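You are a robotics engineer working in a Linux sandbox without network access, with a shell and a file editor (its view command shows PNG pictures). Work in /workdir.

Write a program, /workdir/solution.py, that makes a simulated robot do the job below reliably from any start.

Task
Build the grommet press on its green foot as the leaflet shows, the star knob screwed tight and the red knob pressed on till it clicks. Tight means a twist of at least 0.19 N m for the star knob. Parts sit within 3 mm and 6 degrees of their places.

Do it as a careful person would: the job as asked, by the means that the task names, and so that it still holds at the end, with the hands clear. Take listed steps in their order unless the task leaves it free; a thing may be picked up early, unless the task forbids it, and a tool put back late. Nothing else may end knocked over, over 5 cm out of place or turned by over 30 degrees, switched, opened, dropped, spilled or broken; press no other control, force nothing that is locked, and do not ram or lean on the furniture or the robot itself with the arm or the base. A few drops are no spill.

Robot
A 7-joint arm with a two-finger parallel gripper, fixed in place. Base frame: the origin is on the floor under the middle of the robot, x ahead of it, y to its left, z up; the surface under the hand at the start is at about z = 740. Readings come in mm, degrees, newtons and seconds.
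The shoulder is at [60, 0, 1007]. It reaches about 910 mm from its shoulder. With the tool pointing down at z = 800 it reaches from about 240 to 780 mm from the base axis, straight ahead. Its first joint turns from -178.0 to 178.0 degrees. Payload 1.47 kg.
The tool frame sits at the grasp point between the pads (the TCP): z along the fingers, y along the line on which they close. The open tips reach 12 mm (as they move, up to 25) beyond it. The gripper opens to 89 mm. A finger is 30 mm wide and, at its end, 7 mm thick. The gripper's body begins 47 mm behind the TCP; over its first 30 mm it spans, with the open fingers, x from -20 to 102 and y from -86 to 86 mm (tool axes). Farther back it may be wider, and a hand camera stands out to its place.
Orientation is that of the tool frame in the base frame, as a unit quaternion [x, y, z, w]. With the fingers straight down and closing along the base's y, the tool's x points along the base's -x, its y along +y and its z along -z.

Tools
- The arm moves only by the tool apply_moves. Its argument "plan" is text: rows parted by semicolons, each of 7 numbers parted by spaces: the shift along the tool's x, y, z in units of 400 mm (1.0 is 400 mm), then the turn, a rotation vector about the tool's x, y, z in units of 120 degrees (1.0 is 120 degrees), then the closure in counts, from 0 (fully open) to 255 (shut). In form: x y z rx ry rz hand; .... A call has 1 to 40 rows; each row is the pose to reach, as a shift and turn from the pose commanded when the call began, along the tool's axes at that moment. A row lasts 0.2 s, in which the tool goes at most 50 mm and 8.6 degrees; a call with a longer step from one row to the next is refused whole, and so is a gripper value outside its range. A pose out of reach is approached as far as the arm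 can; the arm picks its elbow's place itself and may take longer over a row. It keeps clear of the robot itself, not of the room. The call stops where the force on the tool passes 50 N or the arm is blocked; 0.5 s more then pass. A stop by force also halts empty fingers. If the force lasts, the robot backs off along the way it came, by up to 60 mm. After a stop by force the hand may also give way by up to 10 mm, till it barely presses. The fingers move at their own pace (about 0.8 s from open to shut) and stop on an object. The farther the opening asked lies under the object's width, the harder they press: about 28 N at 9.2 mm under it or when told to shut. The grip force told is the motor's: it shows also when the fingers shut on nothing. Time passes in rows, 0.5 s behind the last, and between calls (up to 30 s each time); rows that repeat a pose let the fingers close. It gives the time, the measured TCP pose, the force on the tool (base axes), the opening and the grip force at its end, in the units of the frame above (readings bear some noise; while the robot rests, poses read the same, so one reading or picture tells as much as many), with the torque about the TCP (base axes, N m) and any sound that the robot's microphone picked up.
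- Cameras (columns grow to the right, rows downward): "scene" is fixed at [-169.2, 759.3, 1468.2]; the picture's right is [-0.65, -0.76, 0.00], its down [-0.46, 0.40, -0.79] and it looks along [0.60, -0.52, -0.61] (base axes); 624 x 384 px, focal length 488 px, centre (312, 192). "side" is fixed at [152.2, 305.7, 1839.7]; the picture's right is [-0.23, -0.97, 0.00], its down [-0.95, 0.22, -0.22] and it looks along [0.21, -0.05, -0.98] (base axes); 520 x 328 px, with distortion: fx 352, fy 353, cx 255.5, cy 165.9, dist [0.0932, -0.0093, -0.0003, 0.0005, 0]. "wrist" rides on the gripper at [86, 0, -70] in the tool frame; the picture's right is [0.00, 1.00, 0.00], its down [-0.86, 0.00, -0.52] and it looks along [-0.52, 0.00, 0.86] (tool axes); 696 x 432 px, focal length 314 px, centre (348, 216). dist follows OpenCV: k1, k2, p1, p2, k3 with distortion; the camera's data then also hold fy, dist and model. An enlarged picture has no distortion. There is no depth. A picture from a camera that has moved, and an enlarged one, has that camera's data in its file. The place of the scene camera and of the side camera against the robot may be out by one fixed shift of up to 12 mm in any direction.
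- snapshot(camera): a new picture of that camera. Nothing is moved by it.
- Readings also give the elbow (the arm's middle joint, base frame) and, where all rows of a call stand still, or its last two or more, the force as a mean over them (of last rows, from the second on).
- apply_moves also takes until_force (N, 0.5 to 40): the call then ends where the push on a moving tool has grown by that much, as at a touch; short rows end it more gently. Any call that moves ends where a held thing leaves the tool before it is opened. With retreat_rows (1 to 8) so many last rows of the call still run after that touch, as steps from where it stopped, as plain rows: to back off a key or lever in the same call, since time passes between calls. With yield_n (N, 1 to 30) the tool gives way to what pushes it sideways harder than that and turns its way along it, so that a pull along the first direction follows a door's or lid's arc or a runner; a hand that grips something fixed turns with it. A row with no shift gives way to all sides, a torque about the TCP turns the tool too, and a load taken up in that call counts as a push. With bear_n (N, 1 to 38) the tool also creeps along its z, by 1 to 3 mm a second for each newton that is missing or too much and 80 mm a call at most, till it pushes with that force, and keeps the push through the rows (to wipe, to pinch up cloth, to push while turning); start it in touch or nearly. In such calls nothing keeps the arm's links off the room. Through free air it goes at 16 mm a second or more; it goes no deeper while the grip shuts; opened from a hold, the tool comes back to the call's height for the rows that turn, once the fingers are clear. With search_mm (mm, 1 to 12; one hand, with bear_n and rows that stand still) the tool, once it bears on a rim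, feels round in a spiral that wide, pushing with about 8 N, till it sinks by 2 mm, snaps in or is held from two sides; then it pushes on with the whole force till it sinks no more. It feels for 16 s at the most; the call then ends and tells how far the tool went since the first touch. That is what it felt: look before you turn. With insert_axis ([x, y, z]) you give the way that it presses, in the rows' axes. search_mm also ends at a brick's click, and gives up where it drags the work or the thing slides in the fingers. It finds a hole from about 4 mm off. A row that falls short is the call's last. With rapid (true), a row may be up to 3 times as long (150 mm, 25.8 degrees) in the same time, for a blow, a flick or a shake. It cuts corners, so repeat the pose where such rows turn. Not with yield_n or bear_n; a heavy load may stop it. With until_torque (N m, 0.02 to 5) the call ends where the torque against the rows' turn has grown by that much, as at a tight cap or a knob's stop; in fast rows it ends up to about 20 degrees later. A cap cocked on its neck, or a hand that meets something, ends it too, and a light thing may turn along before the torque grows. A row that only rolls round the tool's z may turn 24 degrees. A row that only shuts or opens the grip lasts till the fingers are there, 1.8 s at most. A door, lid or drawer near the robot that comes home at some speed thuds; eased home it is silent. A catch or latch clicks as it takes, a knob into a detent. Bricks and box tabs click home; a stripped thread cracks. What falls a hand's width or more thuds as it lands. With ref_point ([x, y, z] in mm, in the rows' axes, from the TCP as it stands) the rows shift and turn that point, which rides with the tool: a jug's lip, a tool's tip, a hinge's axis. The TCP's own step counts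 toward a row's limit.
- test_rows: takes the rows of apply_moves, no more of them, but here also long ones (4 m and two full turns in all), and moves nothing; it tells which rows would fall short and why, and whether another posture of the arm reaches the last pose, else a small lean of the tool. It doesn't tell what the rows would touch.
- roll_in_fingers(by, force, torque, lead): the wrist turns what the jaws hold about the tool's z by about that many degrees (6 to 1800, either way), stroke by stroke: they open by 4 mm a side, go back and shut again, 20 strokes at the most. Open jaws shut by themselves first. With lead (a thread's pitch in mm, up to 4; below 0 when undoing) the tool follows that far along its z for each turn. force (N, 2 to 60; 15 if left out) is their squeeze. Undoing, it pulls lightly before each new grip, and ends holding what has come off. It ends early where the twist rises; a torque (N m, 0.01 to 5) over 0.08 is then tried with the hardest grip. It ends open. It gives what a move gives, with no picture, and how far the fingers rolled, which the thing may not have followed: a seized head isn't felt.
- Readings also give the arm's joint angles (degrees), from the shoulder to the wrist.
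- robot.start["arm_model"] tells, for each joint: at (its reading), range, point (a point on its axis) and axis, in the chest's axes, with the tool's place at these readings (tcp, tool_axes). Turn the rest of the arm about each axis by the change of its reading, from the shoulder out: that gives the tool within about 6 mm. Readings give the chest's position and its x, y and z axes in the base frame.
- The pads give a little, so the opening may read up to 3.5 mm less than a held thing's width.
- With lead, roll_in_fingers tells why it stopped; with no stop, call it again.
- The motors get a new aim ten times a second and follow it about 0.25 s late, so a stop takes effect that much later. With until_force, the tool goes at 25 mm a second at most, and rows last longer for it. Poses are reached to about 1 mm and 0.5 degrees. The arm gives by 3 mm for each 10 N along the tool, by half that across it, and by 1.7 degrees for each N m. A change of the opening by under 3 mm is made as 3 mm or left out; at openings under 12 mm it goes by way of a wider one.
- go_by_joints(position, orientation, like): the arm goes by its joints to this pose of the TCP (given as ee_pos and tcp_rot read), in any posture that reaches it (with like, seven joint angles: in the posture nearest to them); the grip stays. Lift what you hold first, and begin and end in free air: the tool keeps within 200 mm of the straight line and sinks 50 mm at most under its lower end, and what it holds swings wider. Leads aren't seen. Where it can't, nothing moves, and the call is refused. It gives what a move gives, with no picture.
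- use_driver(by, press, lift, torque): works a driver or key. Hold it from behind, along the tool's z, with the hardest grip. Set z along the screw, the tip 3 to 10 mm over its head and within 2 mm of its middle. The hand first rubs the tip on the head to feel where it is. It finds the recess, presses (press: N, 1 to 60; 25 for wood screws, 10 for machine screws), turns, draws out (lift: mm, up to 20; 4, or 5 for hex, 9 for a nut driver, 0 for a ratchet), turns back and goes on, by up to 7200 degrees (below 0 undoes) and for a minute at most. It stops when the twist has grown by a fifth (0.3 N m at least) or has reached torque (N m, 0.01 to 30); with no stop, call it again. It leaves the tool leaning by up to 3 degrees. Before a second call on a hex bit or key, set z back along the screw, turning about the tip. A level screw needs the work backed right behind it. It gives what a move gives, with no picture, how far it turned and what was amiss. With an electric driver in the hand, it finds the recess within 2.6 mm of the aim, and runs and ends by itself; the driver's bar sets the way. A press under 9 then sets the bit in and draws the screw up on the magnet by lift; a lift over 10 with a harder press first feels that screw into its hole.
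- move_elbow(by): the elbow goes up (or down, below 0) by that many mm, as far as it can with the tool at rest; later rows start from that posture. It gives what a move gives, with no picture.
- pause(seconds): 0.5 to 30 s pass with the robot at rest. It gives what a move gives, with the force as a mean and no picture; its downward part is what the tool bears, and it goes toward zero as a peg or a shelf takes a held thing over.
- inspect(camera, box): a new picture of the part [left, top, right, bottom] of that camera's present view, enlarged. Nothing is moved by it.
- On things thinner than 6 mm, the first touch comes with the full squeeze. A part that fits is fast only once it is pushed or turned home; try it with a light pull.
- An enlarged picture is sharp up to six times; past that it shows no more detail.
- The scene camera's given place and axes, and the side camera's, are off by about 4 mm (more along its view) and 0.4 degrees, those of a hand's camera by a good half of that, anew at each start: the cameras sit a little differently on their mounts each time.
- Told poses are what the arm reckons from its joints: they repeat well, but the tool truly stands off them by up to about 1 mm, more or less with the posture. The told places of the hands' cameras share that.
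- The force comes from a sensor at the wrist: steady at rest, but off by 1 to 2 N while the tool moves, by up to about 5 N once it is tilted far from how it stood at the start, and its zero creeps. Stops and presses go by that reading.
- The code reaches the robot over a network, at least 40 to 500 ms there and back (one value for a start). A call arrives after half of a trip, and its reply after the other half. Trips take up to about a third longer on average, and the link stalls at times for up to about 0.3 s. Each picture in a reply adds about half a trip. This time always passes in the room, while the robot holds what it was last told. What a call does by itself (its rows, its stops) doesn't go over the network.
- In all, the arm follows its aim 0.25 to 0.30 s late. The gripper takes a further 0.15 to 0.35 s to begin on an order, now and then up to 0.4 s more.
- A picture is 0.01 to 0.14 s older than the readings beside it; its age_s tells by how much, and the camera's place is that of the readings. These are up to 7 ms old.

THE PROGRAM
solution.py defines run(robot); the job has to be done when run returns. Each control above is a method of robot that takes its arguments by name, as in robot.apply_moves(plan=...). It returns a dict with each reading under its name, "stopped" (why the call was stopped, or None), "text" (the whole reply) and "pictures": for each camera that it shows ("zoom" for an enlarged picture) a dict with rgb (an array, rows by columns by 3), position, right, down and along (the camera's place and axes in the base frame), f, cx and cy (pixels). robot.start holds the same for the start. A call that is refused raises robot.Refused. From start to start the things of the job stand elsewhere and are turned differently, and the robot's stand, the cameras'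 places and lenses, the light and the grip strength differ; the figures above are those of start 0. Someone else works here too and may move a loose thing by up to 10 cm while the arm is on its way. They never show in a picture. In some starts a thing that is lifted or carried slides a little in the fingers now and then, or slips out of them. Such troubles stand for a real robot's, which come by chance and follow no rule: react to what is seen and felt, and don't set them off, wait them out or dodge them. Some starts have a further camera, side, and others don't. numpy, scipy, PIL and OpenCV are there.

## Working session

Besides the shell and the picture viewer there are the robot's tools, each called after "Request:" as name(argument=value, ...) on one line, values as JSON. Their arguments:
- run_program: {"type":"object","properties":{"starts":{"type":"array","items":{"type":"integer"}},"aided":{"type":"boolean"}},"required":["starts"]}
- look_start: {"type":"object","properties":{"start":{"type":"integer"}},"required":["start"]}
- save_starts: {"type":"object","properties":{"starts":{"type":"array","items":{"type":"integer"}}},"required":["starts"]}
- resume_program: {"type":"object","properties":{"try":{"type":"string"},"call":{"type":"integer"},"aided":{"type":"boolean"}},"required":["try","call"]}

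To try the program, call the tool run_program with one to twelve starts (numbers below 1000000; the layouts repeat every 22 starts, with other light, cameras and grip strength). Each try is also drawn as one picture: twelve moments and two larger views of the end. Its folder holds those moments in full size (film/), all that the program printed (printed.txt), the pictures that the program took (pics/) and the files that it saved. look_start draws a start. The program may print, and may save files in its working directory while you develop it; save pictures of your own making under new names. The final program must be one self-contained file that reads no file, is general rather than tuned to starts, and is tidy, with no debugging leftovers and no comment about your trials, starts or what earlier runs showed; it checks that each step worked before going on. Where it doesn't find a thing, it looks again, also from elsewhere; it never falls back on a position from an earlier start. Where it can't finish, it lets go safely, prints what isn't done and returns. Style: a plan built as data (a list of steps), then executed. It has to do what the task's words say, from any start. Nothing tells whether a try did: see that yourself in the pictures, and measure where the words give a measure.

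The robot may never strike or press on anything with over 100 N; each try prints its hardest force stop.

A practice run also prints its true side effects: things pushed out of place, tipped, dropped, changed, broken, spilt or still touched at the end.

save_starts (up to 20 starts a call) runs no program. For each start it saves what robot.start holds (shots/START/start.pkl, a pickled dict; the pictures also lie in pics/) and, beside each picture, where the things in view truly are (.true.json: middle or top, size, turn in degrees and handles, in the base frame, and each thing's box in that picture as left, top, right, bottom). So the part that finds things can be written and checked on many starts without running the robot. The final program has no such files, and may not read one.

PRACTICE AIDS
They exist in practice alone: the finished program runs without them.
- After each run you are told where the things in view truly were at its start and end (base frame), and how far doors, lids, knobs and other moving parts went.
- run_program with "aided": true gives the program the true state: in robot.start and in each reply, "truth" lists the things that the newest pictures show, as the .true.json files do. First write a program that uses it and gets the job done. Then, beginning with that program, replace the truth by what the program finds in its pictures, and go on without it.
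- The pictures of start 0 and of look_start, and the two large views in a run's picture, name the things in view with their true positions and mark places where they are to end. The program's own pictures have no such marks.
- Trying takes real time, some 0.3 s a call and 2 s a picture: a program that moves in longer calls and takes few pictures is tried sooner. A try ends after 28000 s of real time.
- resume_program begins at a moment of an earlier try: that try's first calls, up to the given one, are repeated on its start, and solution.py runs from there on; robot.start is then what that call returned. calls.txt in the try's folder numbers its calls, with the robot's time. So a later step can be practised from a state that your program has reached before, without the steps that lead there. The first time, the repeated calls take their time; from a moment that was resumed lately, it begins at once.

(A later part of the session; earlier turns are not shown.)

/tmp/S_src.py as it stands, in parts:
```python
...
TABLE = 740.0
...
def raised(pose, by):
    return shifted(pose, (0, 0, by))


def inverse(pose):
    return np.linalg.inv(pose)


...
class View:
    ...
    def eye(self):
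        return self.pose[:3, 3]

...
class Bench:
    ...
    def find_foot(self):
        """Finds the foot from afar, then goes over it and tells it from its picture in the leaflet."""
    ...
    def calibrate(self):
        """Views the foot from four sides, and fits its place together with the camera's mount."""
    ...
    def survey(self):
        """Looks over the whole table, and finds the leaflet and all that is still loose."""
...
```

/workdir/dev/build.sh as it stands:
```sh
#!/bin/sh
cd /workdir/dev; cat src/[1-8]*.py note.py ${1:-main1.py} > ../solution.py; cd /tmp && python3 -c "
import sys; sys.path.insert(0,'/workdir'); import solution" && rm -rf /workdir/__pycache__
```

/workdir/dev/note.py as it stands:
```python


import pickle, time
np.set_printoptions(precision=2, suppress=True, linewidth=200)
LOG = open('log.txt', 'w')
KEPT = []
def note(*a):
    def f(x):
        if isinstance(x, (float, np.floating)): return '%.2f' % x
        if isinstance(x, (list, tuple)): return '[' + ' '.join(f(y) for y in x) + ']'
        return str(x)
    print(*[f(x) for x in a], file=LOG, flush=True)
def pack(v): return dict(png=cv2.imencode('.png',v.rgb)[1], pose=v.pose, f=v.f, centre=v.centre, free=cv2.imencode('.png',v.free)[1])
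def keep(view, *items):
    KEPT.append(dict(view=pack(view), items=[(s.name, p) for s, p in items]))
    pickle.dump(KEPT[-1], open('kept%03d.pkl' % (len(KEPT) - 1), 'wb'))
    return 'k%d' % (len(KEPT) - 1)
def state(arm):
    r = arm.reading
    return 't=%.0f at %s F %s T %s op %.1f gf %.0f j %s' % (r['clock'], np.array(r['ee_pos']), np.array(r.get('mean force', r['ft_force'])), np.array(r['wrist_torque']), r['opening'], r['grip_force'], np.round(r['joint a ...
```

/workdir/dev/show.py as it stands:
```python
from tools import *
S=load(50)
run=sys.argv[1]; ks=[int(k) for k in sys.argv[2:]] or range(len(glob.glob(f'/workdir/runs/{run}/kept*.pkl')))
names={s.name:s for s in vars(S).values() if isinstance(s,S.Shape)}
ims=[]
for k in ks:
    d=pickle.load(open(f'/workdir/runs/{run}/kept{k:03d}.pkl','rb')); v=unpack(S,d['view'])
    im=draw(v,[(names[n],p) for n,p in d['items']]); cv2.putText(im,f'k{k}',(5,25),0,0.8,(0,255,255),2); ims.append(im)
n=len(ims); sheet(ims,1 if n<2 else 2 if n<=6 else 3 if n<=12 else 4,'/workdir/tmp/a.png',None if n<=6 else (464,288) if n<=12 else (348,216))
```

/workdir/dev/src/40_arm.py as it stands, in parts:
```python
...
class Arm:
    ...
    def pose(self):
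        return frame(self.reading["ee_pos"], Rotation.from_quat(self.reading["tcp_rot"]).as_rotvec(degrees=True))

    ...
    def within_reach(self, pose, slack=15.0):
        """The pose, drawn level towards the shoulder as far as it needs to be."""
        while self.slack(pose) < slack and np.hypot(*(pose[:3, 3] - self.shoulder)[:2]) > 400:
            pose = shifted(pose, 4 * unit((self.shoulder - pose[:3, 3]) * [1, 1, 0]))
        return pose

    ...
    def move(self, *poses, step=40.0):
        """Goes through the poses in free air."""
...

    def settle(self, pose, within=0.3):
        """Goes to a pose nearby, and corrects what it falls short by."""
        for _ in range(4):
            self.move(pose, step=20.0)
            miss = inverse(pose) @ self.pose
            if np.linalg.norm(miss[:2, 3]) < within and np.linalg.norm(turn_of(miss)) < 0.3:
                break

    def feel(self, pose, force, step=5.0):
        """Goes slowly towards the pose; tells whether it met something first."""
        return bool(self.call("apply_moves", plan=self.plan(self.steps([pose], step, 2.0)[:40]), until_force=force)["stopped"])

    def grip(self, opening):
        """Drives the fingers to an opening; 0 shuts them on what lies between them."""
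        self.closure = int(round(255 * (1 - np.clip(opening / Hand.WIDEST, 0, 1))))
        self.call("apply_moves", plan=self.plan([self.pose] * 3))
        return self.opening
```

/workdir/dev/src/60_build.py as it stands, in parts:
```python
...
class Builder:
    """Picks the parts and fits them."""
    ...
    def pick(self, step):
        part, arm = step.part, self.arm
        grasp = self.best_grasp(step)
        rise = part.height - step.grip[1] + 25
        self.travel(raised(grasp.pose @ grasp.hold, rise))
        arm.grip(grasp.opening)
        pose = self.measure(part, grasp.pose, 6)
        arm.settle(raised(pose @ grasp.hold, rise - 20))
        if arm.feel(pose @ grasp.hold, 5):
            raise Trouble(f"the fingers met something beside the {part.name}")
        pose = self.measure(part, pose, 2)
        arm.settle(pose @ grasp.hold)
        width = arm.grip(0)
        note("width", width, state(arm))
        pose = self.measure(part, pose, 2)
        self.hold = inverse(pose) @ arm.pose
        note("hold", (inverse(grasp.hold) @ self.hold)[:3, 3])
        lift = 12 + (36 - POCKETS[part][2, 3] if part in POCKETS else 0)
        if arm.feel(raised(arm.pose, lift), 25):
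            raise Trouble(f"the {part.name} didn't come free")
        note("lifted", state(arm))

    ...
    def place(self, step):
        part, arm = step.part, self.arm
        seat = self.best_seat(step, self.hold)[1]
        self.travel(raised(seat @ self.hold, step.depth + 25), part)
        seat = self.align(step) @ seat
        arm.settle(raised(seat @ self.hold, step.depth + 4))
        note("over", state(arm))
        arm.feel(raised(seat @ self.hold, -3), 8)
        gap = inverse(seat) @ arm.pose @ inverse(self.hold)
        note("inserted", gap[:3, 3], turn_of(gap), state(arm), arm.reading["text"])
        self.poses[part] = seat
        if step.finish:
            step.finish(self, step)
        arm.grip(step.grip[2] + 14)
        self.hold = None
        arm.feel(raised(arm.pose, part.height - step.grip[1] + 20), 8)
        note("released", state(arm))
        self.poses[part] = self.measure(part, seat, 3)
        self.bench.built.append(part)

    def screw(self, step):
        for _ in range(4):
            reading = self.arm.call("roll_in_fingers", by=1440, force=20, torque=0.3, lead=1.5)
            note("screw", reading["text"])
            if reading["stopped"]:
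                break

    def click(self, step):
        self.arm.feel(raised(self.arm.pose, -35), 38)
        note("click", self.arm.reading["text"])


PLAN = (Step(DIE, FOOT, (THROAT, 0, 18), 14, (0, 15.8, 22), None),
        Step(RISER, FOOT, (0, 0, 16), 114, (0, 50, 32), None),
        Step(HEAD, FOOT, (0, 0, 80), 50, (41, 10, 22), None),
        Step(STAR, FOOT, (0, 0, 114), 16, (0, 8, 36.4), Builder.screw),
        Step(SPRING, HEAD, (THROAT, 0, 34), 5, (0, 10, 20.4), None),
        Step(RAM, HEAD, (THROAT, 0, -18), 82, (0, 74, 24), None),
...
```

View /workdir/tmp/a.png

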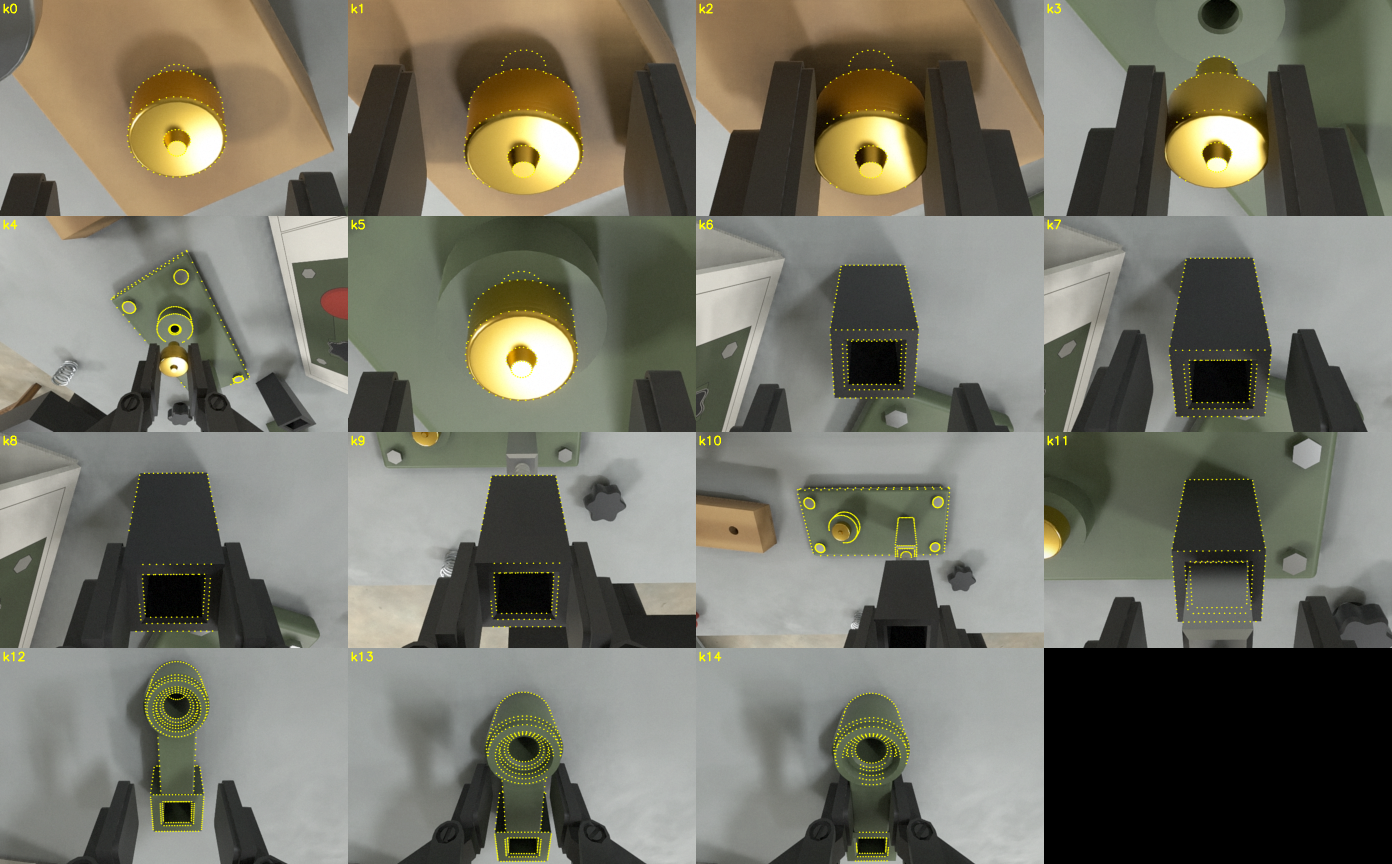

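View /workdir/runs/008_start0/film.png

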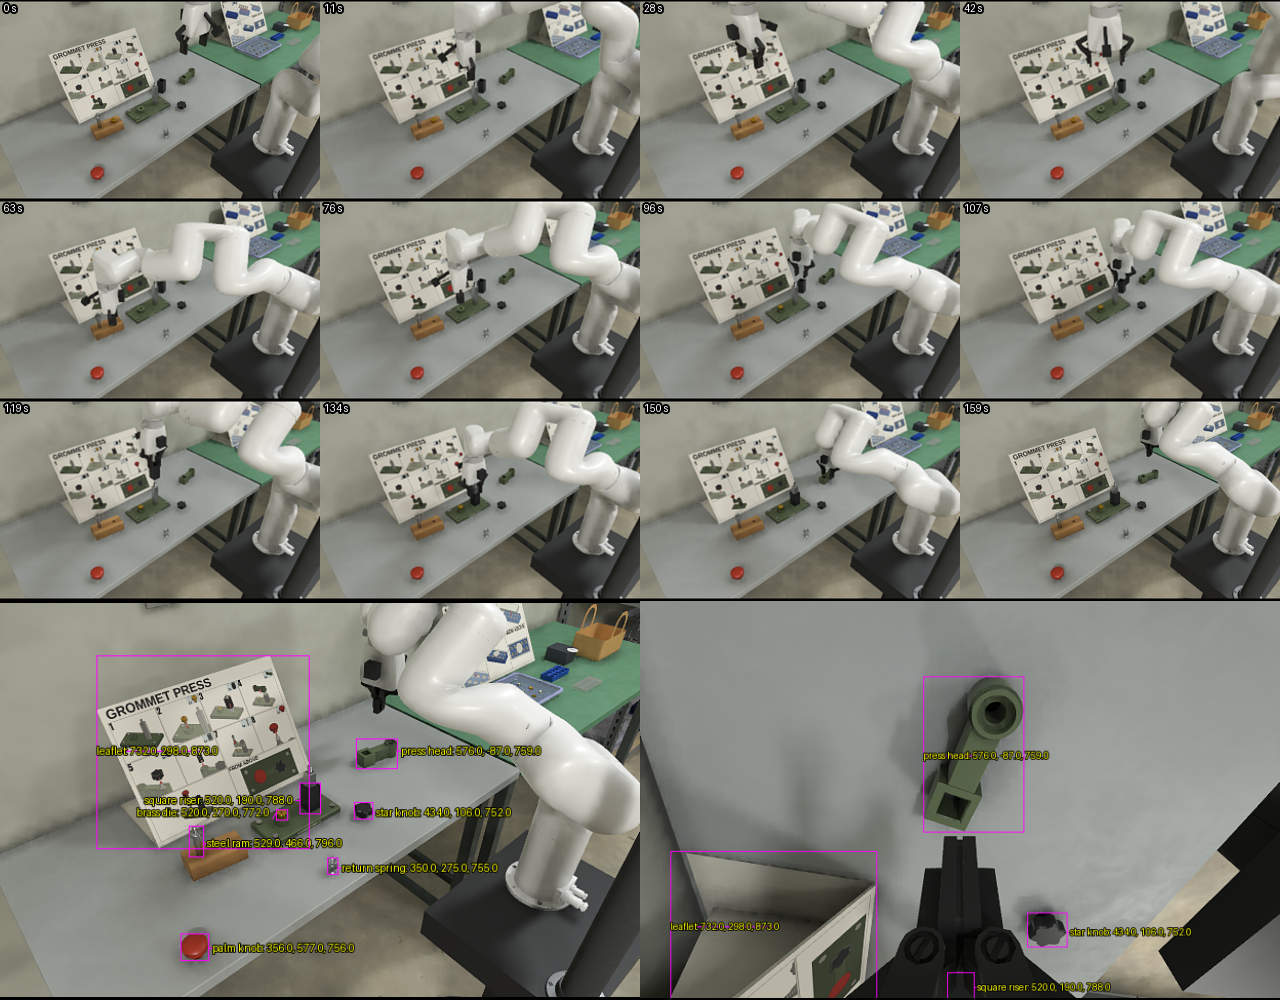

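```bash
cd /workdir; tail -32 runs/008_start0/calls.txt; cat runs/008_start0/printed.txt | tail -5; ls runs/008_start0/film
```

```text
55 108.2 s apply_moves
56 109.5 s apply_moves
57 110.8 s apply_moves
58 112.8 s apply_moves
59 113.2 s inspect
60 114.8 s apply_moves
61 118.9 s apply_moves
62 119.2 s inspect
63 119.7 s inspect
64 121.4 s apply_moves
65 122.7 s apply_moves
66 124.0 s apply_moves
67 125.2 s apply_moves
68 131.4 s apply_moves
69 133.5 s apply_moves
70 135.8 s apply_moves
71 136.2 s inspect
72 140.5 s apply_moves
73 142.4 s apply_moves
74 142.7 s inspect
75 144.3 s apply_moves
76 145.6 s apply_moves
77 146.8 s apply_moves
78 148.1 s apply_moves
79 150.4 s apply_moves
80 150.7 s inspect
81 152.3 s apply_moves
82 153.6 s apply_moves
83 155.6 s apply_moves
84 156.0 s inspect
85 157.8 s apply_moves
86 159.3 s apply_moves
    self.arm.move(*way, goal)
    ~~~~~~~~~~~~~^^^^^^^^^^^^
  File "solution.py", line 656, in move
    raise Trouble(f"the arm stopped on its way: {stopped}")
<run_path>.Trouble: the arm stopped on its way: stopped in row 4: the held thing left the tool; the commanded pose is now the measured one
00_0s.png
01_11s.png
02_28s.png
03_42s.png
04_63s.png
05_76s.png
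06_96s.png
07_107s.png
08_119s.png
09_134s.png
10_150s.png
11_159s.png
```

```bash
cd /workdir/dev && python3 - <<'EOF'
p='src/40_arm.py'; s=open(p).read()
a=s.index('    def settle('); b=s.index('    def feel(')
s=s[:a]+'''    def lower(self, pose, *heights):
        """Comes down over a pose in stages, each of which corrects what the last fell short by."""
        for height in heights:
            self.move(raised(pose, height), step=15.0)

'''+s[b:]
open(p,'w').write(s)
p='src/60_build.py'; s=open(p).read()
s=s.replace('arm.settle(raised(pose @ grasp.hold, rise - 20))','arm.lower(pose @ grasp.hold, rise - 10, rise - 20)')
s=s.replace('''        arm.settle(pose @ grasp.hold)
''','''        note("miss", (inverse(arm.pose) @ pose @ grasp.hold)[:3, 3])
''')
s=s.replace('''        arm.settle(raised(seat @ self.hold, step.depth + 4))
        note("over", state(arm))''','''        arm.lower(seat @ self.hold, step.depth + 14, step.depth + 5)
        note("over", (inverse(seat) @ arm.pose @ inverse(self.hold))[:3, 3], state(arm))''')
s=s.replace('''state(arm), arm.reading["text"])''','''state(arm), arm.reading["stopped"])''')
s=s.replace('note("screw", reading["text"])','note("screw", state(self.arm), {k: v for k, v in reading.items() if k not in ("truth", "pictures", "text")})')
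s=s.replace('note("click", self.arm.reading["text"])','note("click", state(self.arm), self.arm.reading["text"])')
open(p,'w').write(s)
EOF
cat > main1.py <<'EOF'
def truth(robot, part):
    for t in robot.snapshot(camera='wrist').get('truth', []):
        if part.name.split()[0].replace('red','palm') in t['name'] and 'holder' not in t['name']: note('TRUTH', t)
def run(robot):
    b = Builder(robot)
    b.bench.find_foot(); b.bench.calibrate(); b.bench.survey()
    for step in PLAN:
        note('==', step.part.name, state(b.arm))
        pickle.dump(dict(poses={s.name: p for s, p in b.poses.items()}, mount=b.eye.mount), open('state_%s.pkl' % step.part.name[:4], 'wb'))
        for attempt in range(2):
            try:
                b.pick(step)
                b.place(step)
                break
            except Trouble as e:
                note('TROUBLE', e, state(b.arm)); print(step.part.name, e)
                robot.pause(seconds=2)
                b.arm.grip(80)
                b.arm.move(b.arm.within_reach(raised(b.arm.pose, TABLE + 300 - b.arm.pose[2, 3])))
                truth(robot, step.part)
                b.bench.survey()
    b.arm.move(raised(b.arm.pose, 80))
EOF
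./build.sh
```

```text
(no output)
```

Request:
run_program(starts=[0], aided=true)

```text
start 0: the program ran to its end; ended at 484 s after 177 calls; force stops 0; side effects: none; picture: runs/009_start0/film.png
truly, at the start (base frame, mm): brass die middle [521.0, 407.0, 776.0], turned -98.0 degrees; square riser middle [589.0, 91.0, 772.0], turned 113.0 degrees; press head middle [583.0, -85.0, 759.0], turned 104.0 degrees; return spring middle [350.0, 275.0, 755.0], turned -145.0 degrees; steel ram middle [529.0, 466.0, 796.0], turned -98.0 degrees; star knob middle [434.0, 106.0, 752.0], turned 88.0 degrees; palm knob middle [356.0, 577.0, 756.0], turned -90.0 degrees
truly, at the end (base frame, mm): brass die middle [520.0, 270.0, 772.0], turned -89.0 degrees; square riser middle [520.0, 190.0, 788.0], turned 179.0 degrees; press head middle [520.0, 230.0, 839.0], turned -91.0 degrees; return spring middle [522.0, 270.0, 868.0], turned -158.0 degrees; steel ram middle [521.0, 270.0, 852.0], turned -109.0 degrees; star knob middle [520.0, 190.0, 866.0], turned 32.0 degrees; palm knob middle [634.0, 695.0, 758.0], turned 55.0 degrees
red knob the arm stopped on its way: stopped in row 10: the held thing left the tool; the commanded pose is now the measured one
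red knob there's no room to take the red knob
```

```bash
cd /workdir; grep -v '^spot' runs/009_start0/log.txt | cut -c1-900
```

```text
foot [0.77 0.40]
calibrate [520.77 190.36 740.  ] 90.25 [ 0.06 -2.47  3.3 ] [-0.03  0.06  0.03] [0.74 0.77 0.75 0.71] [[-0.34  0.49 -4.2 ] [ 0.35  0.02 -4.23] [ 0.35 -0.36 -4.1 ] [-0.36 -0.15 -3.59]]
== die t=41 at [ 388.6  331.3 1080.1] F [ 0.3 -0.3 -0.1] T [0.04 0.04 0.  ] op 88.8 gf 0 j [ 148    8 -108  101    8   82 -107]
grasp die 17.44 roll 11.33 lean [-0. -0.  0.] opening 40 slack 107.48
measure die [521.79 406.73 761.98] 52.73 score 0.76 k0
measure die [521.94 406.75 761.95] 52.73 score 0.74 k1
miss [0.1  0.22 0.1 ]
width 21.50 t=64 at [521.6 406.8 803.2] F [ 0.23 -0.22 -0.04] T [0.03 0.02 0.  ] op 21.5 gf 28 j [ 84  59 -62  86  54  68 -40]
measure die [521.92 406.73 761.96] 52.73 score 0.68 k2
hold [-0.14 -0.3  -0.09]
lifted t=67 at [521.1 406.6 828.9] F [ 0.4 -0.4 -0.7] T [0.05 0.05 0.  ] op 21.5 gf 28 j [ 84  57 -63  86  52  70 -39]
in hand die [ 0.07 -0.24 -0.27] [0.04 0.54 0.  ] 0.48 0.77 k3
target foot [-0.02 -0.47 -0.18] [ 0.    0.   -0.01] 0.71 k4
over [ 0.15 -0.17 18.78] t=73 at [520.1 270.3 818.1] F [ 0.   0.  -0.6] T [-0.01 -0.01  0.  ] op 21.5 gf 28 j [ 88  49 -69 109  53  61 -63]
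inserted [ 0.08  0.06 11.98] [ 0.07 -0.12  0.12] t=75 at [520.1 270.1 811.3] F [-1.  -0.3 -0.4] T [0.03 0.01 0.  ] op 21.5 gf 28 j [ 87  49 -67 109  53  60 -64] stopped in row 4: the force on the tool changed by as much as was asked; the commanded pose now lies on the row's line, as far along as the tool got
released t=79 at [520.3 270.4 844.7] F [ 0.2 -0.3 -0.1] T [ 0.03  0.02 -0.01] op 35.5 gf 0 j [ 89  46 -70 109  49  63 -62]
measure die [520.48 270.21 757.82] 60.24 score 0.76 k5
== riser t=79 at [520.3 270.4 844.7] F [ 0.2 -0.3 -0.1] T [ 0.03  0.02 -0.01] op 35.5 gf 0 j [ 89  46 -70 109  49  63 -62]
grasp riser 6.81 roll -77.12 lean [-0.  0.  0.] opening 50 slack 183.64
measure riser [589.94  91.21 739.87] -67.15 score 0.81 k6
measure riser [589.78  91.47 739.84] -67.09 score 0.84 k7
miss [-0.7  -0.06  0.01]
width 32.00 t=95 at [590.1  90.9 815. ] F [0.29 0.02 0.18] T [0.   0.02 0.  ] op 32.0 gf 28 j [ 71  64 -80 107  67  74  37]
measure riser [590.32  91.82 739.88] -67.14 score 0.83 k8
hold [ 0.76  0.56 -0.27]
lifted t=97 at [590.1  91.6 826.9] F [ 0.3 -0.3 -0.7] T [0.03 0.04 0.  ] op 32.0 gf 28 j [ 72  64 -82 106  67  76  37]
in hand riser [ 0.05 -0.02 -0.11] [-0.01 -0.2  -0.01] 0.38 0.38 k9
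target foot [ 0.08 -0.18  0.12] [ 0.    0.   -0.01] 0.70 k10
over [  0.65  -0.41 119.15] t=104 at [522.2 189.5 950.5] F [ 0.  -0.4 -0.5] T [ 0.04 -0.01  0.  ] op 32.0 gf 28 j [ 94  46 -92 109  48  79 -12]
inserted [-0.55  0.59 97.36] [-0.01  0.39  0.23] t=107 at [521.9 190.5 928.7] F [ 0.  -0.4  0.2] T [ 0.1   0.12 -0.01] op 32.0 gf 28 j [ 93  47 -90 110  49  78 -12] stopped in row 7: the force on the tool changed by as much as was asked; the commanded pose now lies on the row's line, as far along as the tool got
released t=111 at [522.1 189.2 962.8] F [ 0.6 -0.3 -0.1] T [ 0.02  0.08 -0.01] op 46.0 gf 0 j [ 94  46 -93 107  46  81 -11]
measure riser [520.91 190.59 756.08] -0.24 score 0.59 k11
== head t=111 at [522.1 189.2 962.8] F [ 0.6 -0.3 -0.1] T [ 0.02  0.08 -0.01] op 46.0 gf 0 j [ 94  46 -93 107  46  81 -11]
grasp head 17.23 roll -67.10 lean [-0.  0.  0.] opening 40 slack 192.80
measure head [574.35 -46.41 740.08] -76.22 score 0.65 k12
measure head [574.61 -47.   740.18] -76.14 score 0.67 k13
miss [ 0.79  0.58 -1.03]
width 22.00 t=126 at [584.7 -85.9 774.7] F [-0.03 -0.38 -0.02] T [0.14 0.16 0.06] op 22.0 gf 27 j [ 51  65 -75 109  69  69  26]
measure head [575.33 -46.8  740.29] -76.03 score 0.64 k14
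hold [-0.79  0.34  0.94]
lifted t=128 at [583.9 -85.9 787. ] F [ 0.5 -0.1 -2.9] T [-0.01  0.05  0.  ] op 22.0 gf 28 j [ 52  64 -76 109  68  70  26]
in hand head [-0.15 -0.09  0.09] [0.02 0.16 0.03] 0.35 0.36 k15
target foot [ 0.4  -0.21  0.11] [ 0.  0. -0.] 0.72 k16
over [ 0.2   0.52 54.89] t=139 at [520.5 231.4 909.2] F [ 0.2 -0.5 -2.6] T [0.06 0.02 0.01] op 22.0 gf 28 j [ 90  32 -73 110  34  64 -88]
inserted [ 0.35  1.18 33.43] [ 0.13  0.23 -0.05] t=141 at [520.  231.5 887.8] F [-0.9 -0.3 -2.9] T [ 0.02  0.12 -0.07] op 22.0 gf 28 j [ 88  33 -70 112  36  61 -88] stopped in row 7: the force on the tool changed by as much as was asked; the commanded pose now lies on the row's line, as far along as the tool got
released t=146 at [521.4 231.5 937. ] F [ 0.3 -0.3 -0.2] T [0.03 0.03 0.  ] op 35.5 gf 0 j [ 91  30 -75 108  31  67 -86]
measure head [515.48 190.04 820.11] 85.75 score 0.34 k17
== star knob t=146 at [521.4 231.5 937. ] F [ 0.3 -0.3 -0.2] T [0.03 0.03 0.  ] op 35.5 gf 0 j [ 91  30 -75 108  31  67 -86]
grasp star knob 17.21 roll 73.38 lean [-0. -0.  0.] opening 54.40 slack 199.70
measure star knob [434.99 106.57 740.06] 88.70 score 0.61 k18
measure star knob [435.08 106.35 740.14] 88.60 score 0.54 k19
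miss [ 0.14 -0.22 -0.27]
width 36.00 t=160 at [434.9 106.2 772.7] F [ 0.16 -0.28  0.16] T [ 0.03  0.   -0.01] op 36.0 gf 28 j [ 86  21 -66 144  36  33 -99]
measure star knob [435.72 106.42 740.16] 89.02 score 0.51 k20
hold [-0.24 -0.82  0.09]
lifted t=162 at [434.8 106.9 784.9] F [ 0.3 -0.1  0.1] T [ 0.01  0.04 -0.01] op 36.0 gf 28 j [ 90  19 -71 144  33  34 -97]
in hand star knob [ 0.19  0.05 -0.22] [ 0.    0.06 -0.  ] 0.40 0.46 k21
target foot [ 0.25 -0.13  0.21] [0.   0.   0.04] 0.72 k22
over [ 0.05 -0.12 20.93] t=170 at [520.3 191.1 907.9] F [ 0.4 -0.2 -0.2] T [0.02 0.05 0.  ] op 36.0 gf 28 j [ 92  36 -81 113  39  66 -35]
inserted [-0.19 -0.66  8.94] [-0.19  0.13  0.07] t=172 at [520.3 190.5 895.9] F [ 0.2 -0.3  0.9] T [0.03 0.09 0.03] op 36.0 gf 28 j [ 91  36 -79 114  40  64 -36] stopped in row 5: the force on the tool changed by as much as was asked; the commanded pose now lies on the row's line, as far along as the tool got
screw t=240 at [519.8 190.3 891. ] F [ 0.25 -0.31 -0.31] T [0.09 0.05 0.  ] op 54.5 gf 0 j [ 91  35 -78 115  40  63 175] {'stopped': None, 'clock': 239.9, 'ee_pos': [519.8, 190.3, 891.0], 'tcp_rot': [0.007, 1.0, 0.001, -0.001], 'ft_force': [0.4, -0.7, -0.2], 'mean force': [0.25, -0.31, -0.31], 'wrist_torque': [0.09, 0.05, 0.0], 'opening': 54.5, 'grip_force': 0.0, 'joint angles': [90.8, 35.4, -78.3, 115.2, 39.7, 63.2, 175.3], 'elbow': [109.2, 179.0, 1240.1], 'chest position': [-0.1, -0.1, 1007.0], 'chest axes': [[1.0, 0.0, 0.0], [0.0, 1.0, 0.0], [0.0, 0.0, 1.0]], 'fingers rolled': 1110.0, 'strokes': 7}
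screw t=305 at [519.7 190.1 886.2] F [ 0.35 -0.2   0.11] T [-0.01  0.05  0.01] op 54.5 gf 0 j [ 83  22 -65 118  25  54 175] {'stopped': None, 'clock': 305.2, 'ee_pos': [519.7, 190.1, 886.2], 'tcp_rot': [-0.078, 0.997, 0.007, 0.007], 'ft_force': [0.3, 0.0, 0.4], 'mean force': [0.35, -0.2, 0.11], 'wrist_torque': [-0.01, 0.05, 0.01], 'opening': 54.5, 'grip_force': 0.1, 'joint angles': [82.7, 21.9, -65.1, 117.9, 25.4, 54.3, 175.2], 'elbow': [124.1, 122.9, 1270.8], 'chest position': [-0.1, -0.1, 1007.0], 'chest axes': [[1.0, 0.0, 0.0], [0.0, 1.0, 0.0], [0.0, 0.0, 1.0]], 'fingers rolled': 890.0, 'strokes': 6}
screw t=331 at [519.8 190.5 885.2] F [ 0.29 -0.08  0.15] T [0.01 0.01 0.  ] op 54.5 gf 0 j [ 59  13 -38 119  10  51 103] {'stopped': 'the twist at the wrist rose to the torque asked for', 'clock': 331.4, 'ee_pos': [519.8, 190.5, 885.2], 'tcp_rot': [0.718, -0.696, 0.002, -0.006], 'ft_force': [0.0, -0.1, 0.0], 'mean force': [0.29, -0.08, 0.15], 'wrist_torque': [0.01, 0.01, 0.0], 'opening': 54.5, 'grip_force': 0.0, 'joint angles': [58.8, 12.8, -38.1, 118.6, 10.3, 51.0, 103.3], 'elbow': [142.1, 73.1, 1283.9], 'chest position': [-0.1, -0.1, 1007.0], 'chest axes': [[1.0, 0.0, 0.0], [0.0, 1.0, 0.0], [0.0, 0.0, 1.0]], 'fingers rolled': 133.0, 'strokes': 3}
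released t=335 at [519.5 190.1 921.6] F [ 0.1 -0.4  0.1] T [ 0.06  0.03 -0.01] op 50.5 gf 0 j [ 59   9 -39 116   7  56 106]
measure star knob [520.42 190.22 854.24] 30.76 score 0.47 k23
== spring t=335 at [519.5 190.1 921.6] F [ 0.1 -0.4  0.1] T [ 0.06  0.03 -0.01] op 50.5 gf 0 j [ 59   9 -39 116   7  56 106]
grasp spring 17.58 roll 1.60 lean [-0. -0.  0.] opening 38.40 slack 210.84
measure spring [351.84 276.93 740.  ] 45.00 score 0.61 k24
measure spring [352.46 277.2  740.03] 45.00 score 0.59 k25
miss [ 0.9  -0.24 -0.36]
width 20.80 t=351 at [352.  276.5 775.4] F [ 0.19 -0.41  0.15] T [0.04 0.03 0.  ] op 20.8 gf 28 j [ 71  10 -27 143   9  28  -8]
measure spring [351.57 275.59 740.06] 45.00 score 0.46 k26
hold [ 0.94 -0.34  0.09]
lifted t=354 at [352.  277.6 787.4] F [ 0.5 -0.6  0. ] T [0.08 0.07 0.  ] op 20.8 gf 27 j [ 72   8 -27 143   7  30  -6]
in hand spring [-0.32  0.04  0.18] [-0.01  0.48 -0.  ] 0.47 0.58 k27
target head [ 0.28  0.02 -0.  ] [ 0.    0.   -0.02] 0.40 k28
over [-0.02 -0.3   9.42] t=360 at [522.3 270.5 898.7] F [ 0.4 -0.8  0.5] T [0.11 0.06 0.  ] op 20.5 gf 28 j [ 64  20 -37 108  14  56  -5]
inserted [ 0.56 -0.03 -0.38] [0.02 0.01 0.01] t=362 at [522.7 271.  888.9] F [-0.4 -0.6  3.6] T [-0.02  0.1   0.  ] op 20.5 gf 28 j [ 64  20 -37 109  15  55  -6] None
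released t=366 at [522.6 271.  925.9] F [ 0.3 -0.3 -0.1] T [0.03 0.05 0.  ] op 34.5 gf 0 j [ 64  17 -37 106  12  60  -4]
measure spring [521.92 270.47 854.11] 25.73 score 0.56 k29
== ram t=366 at [522.6 271.  925.9] F [ 0.3 -0.3 -0.1] T [0.03 0.05 0.  ] op 34.5 gf 0 j [ 64  17 -37 106  12  60  -4]
grasp ram 7.76 roll -7.10 lean [-0. -0.  0.] opening 42 slack 56.94
measure ram [529.99 466.05 744.98] 37.73 score 0.62 k30
measure ram [529.71 465.81 744.93] 37.73 score 0.61 k31
miss [-0.74  0.81  0.31]
width 23.50 t=380 at [529.7 466.9 844.6] F [ 0.44 -0.08  0.19] T [0.02 0.1  0.  ] op 23.5 gf 28 j [ 60  48 -25  70  20  66  -3]
measure ram [529.55 466.42 744.93] 37.73 score 0.56 k32
hold [ 0.41 -0.29 -0.42]
lifted t=384 at [529.8 467.  888.1] F [ 0.3 -0.1 -1.3] T [0.   0.05 0.  ] op 23.5 gf 28 j [ 61  46 -27  67  21  71  -3]
in hand ram [-0.21 -0.12  0.07] [-0.14 -0.08  0.  ] 0.66 0.71 k33
target head [ 0.2  -0.1  -0.02] [ 0.    0.   -0.02] 0.31 k34
over [-0.47 -0.07 87.13] t=391 at [521.4 270.4 988.8] F [ 0.4 -0.2 -1.1] T [0.01 0.07 0.  ] op 23.5 gf 28 j [ 62  14 -36  99   9  70  -2]
inserted [-0.33  0.58 -0.77] [ 0.35  0.09 -0.17] t=396 at [522.  270.4 900.9] F [-1.6 -1.1  4. ] T [-0.01  0.11 -0.01] op 23.5 gf 28 j [ 62  20 -36 107  15  58  -5] None
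released t=401 at [522.2 270.9 947.2] F [ 0.5 -0.2  0.3] T [ 0.02  0.08 -0.01] op 37.5 gf 0 j [ 63  16 -36 103  12  64  -3]
measure ram [521.94 270.93 802.07] 25.73 score 0.54 k35
== red knob t=401 at [522.2 270.9 947.2] F [ 0.5 -0.2  0.3] T [ 0.02  0.08 -0.01] op 37.5 gf 0 j [ 63  16 -36 103  12  64  -3]
grasp red knob 17.57 roll -2.91 lean [-0. -0.  0.] opening 62 slack 75.51
measure red knob [356.83 577.16 740.14] 60.00 score 0.86 k36
measure red knob [356.7  577.26 740.26] 60.00 score 0.74 k37
miss [-0.04 -0.2   0.24]
width 43.50 t=416 at [356.9 577.1 773.4] F [ 0.49 -0.11  0.23] T [-0.03  0.07  0.  ] op 43.5 gf 28 j [ 76  50 -18  79  17  54  -6]
measure red knob [357.18 577.   740.31] 60.00 score 0.66 k38
hold [-0.05 -0.29  0.6 ]
lifted t=418 at [356.5 577.1 785.3] F [ 0.  -0.4 -0.2] T [0.05 0.01 0.  ] op 43.5 gf 29 j [ 76  48 -18  79  16  55  -6]
TROUBLE the arm stopped on its way: stopped in row 10: the held thing left the tool; the commanded pose is now the measured one t=421 at [414.1 471.5 962.6] F [ 0.4 -0.1  0.2] T [0.   0.06 0.01] op 4.0 gf 3 j [ 73  25 -25  87  11  70  -3]
TRUTH {'name': 'palm knob', 'centre': [634.0, 695.0, 758.0], 'size': [44.0, 44.0, 33.0], 'yaw': 55.0, 'tilt': 58, 'foot_top_z': [731.0, 786.0]}
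TROUBLE there's no room to take the red knob t=454 at [ 389.1  330.8 1078.9] F [ 0.4 -0.1  0.3] T [0.01 0.06 0.  ] op 80.5 gf 0 j [  64   -2  -19  101   -1   81 -100]
TRUTH {'name': 'palm knob', 'centre': [634.0, 695.0, 758.0], 'size': [44.0, 44.0, 33.0], 'yaw': 55.0, 'tilt': 58, 'foot_top_z': [731.0, 786.0]}
```

```bash
cd /workdir/dev; python3 show.py 009_start0 8 9 14 15 17 20 21 28 33
```

```text
(no output)
```

View /workdir/tmp/a.png

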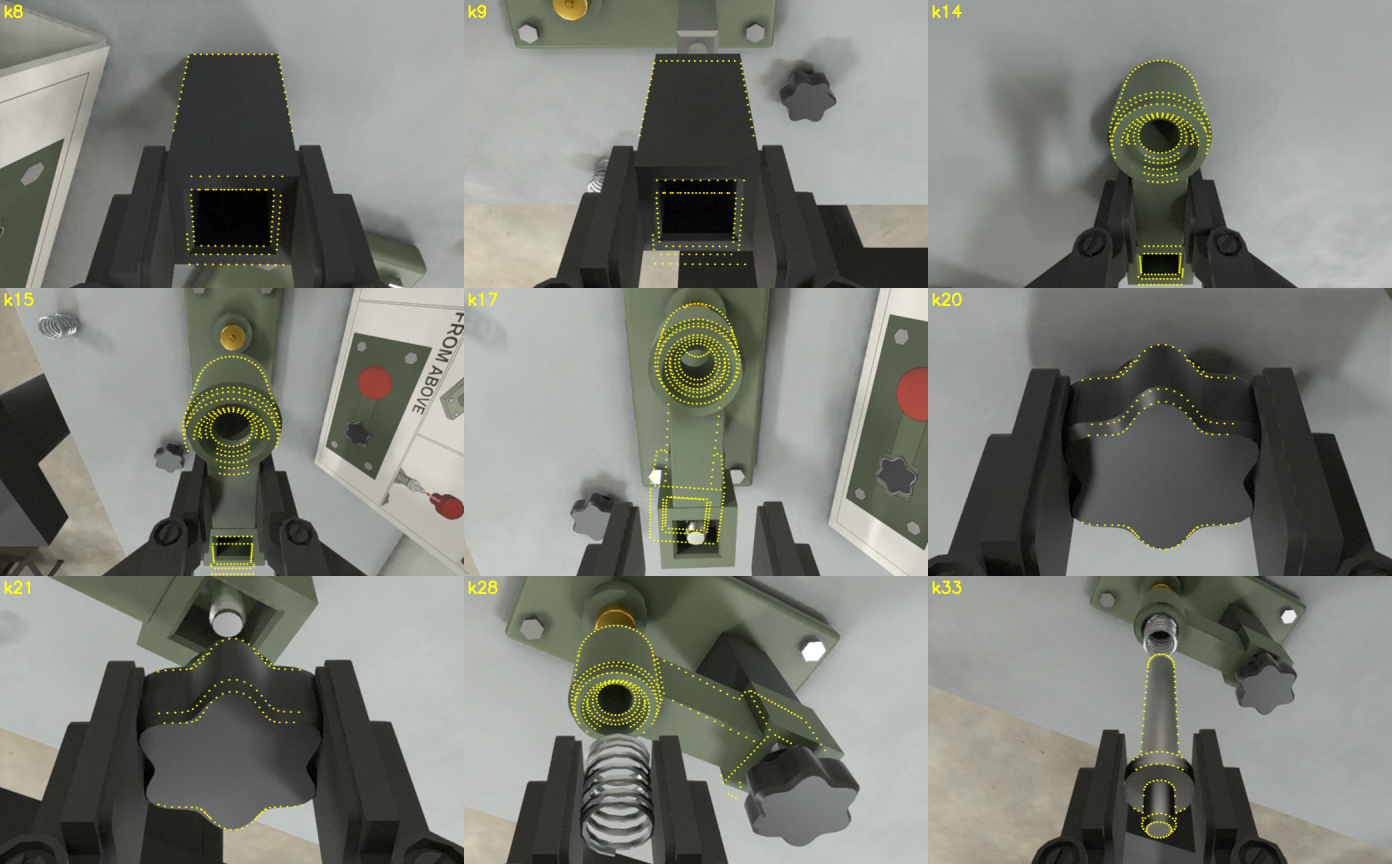

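```bash
cd /workdir/dev; python3 show.py 009_start0 18 19 3 31 25 37; cat t2.py
```

```text
from tools import *
S=load(); from S import *
from scipy.optimize import least_squares
np.set_printoptions(precision=2,suppress=True,linewidth=150)
o=pickle.load(open('/workdir/runs/004_start0/out.pkl','rb')); o2=pickle.load(open('/workdir/runs/005_start0/out.pkl','rb'))
def ringfit(shape,pose,views,reach=1.0):
    """per ring: change of size and height"""
    for bi,b in enumerate(shape.bodies):
        for ri,(size,z) in enumerate(np.vstack([b.outer,b.bore])):
            cur=np.array([size,z,b.longer,0.]); n=0
            for rc in (reach,reach*.6,reach*.4,.25):
                A=[];B=[];W=[]
                for v in views:
                    eye=apply(inverse(pose),v.eye); L=b.longer
                    def pts(c):
                        b.longer=c[2]; p,t=b.outline(c[0],c[1],96); b.longer=L; return p+[c[3],0,0],t
                    p0,_=b.outline(size,z,96)
                    steps=np.r_[.3,.7,np.arange(1.2,150,1.)]
                    seen=shape.depth(p0[:,None]+steps[:,None]*unit(eye-p0)[:,None]).max(1)<.05
                    p,t=pts(cur); px=v.project(apply(pose,p)); al=unit(v.project(apply(pose,p+.1*t))-px); nr=al[:,::-1]*[1,-1]
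                    seen&=v.shows(px)
                    if seen.sum()<2: continue
                    sc=v.scale(apply(pose,p.mean(0))); off,w=edge_offsets(v,px[seen],nr[seen],max(1.2,rc*sc))
                    J=np.stack([((v.project(apply(pose,pts(cur+d*.01)[0]))-px)*nr).sum(1)/.01/sc for d in np.eye(4)],1)
                    A.append(J[seen]);B.append(off/sc);W.append(w)
                if not A: break
                A=np.vstack(A);B=np.concatenate(B);W=np.concatenate(W); d=np.zeros(4); n=len(B)
                for _ in range(5):
                    w=W/(1+((B-A@d)/(.5*rc))**2); d=np.linalg.solve(A.T@(w[:,None]*A)+np.diag([.05,.05,.05 if b.longer else 1e6,.05]),A.T@(w*B))
                cur+=d
            if n: print(' body',bi,'ring',ri,(float(size),float(z)),'->',cur,'n',n,'w %.2f'%w.mean())
if __name__=='__main__':
    FOOT=Shape(Body('box',[(42,0),(42,18)],longer=50,at=(40,0)),
      Body('box',[(10,18),(10,115),(8,117)]),Body('round',[(5,117),(5,133),(4,134)]),
      Body('round',[(18,18),(18,36)],[(5,20),(5,35),(6,36)],at=(80,0)),
      *[Body('round',[(6.2,18),(6.2,25)],at=(40+x,y)) for x in(-80,80) for y in(-30,30)])
    views=[View(o2[n,y]) for n in('foot','stud','boss') for y in (180,90,0,-90)]
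    pose=standing(520,230-40,90)
    pose=refine(FOOT,pose,views,[2,2,0,0,0,2],(2,1.5,1,.7,.5,.3,.2),mount_spread=[2,2,2,.3,.3,.3])
    M=inverse(views[0].told)@views[0].pose; print(pose[:3,3],yaw_of(pose),M[:3,3],turn_of(M),edge_score(FOOT,pose,views))
    ringfit(FOOT,pose,views,1.2)
    sheet([draw(v,[(FOOT,pose)]) for v in views[0:2]+views[4:6]+views[8:10]],2,'/workdir/tmp/a.png')
```

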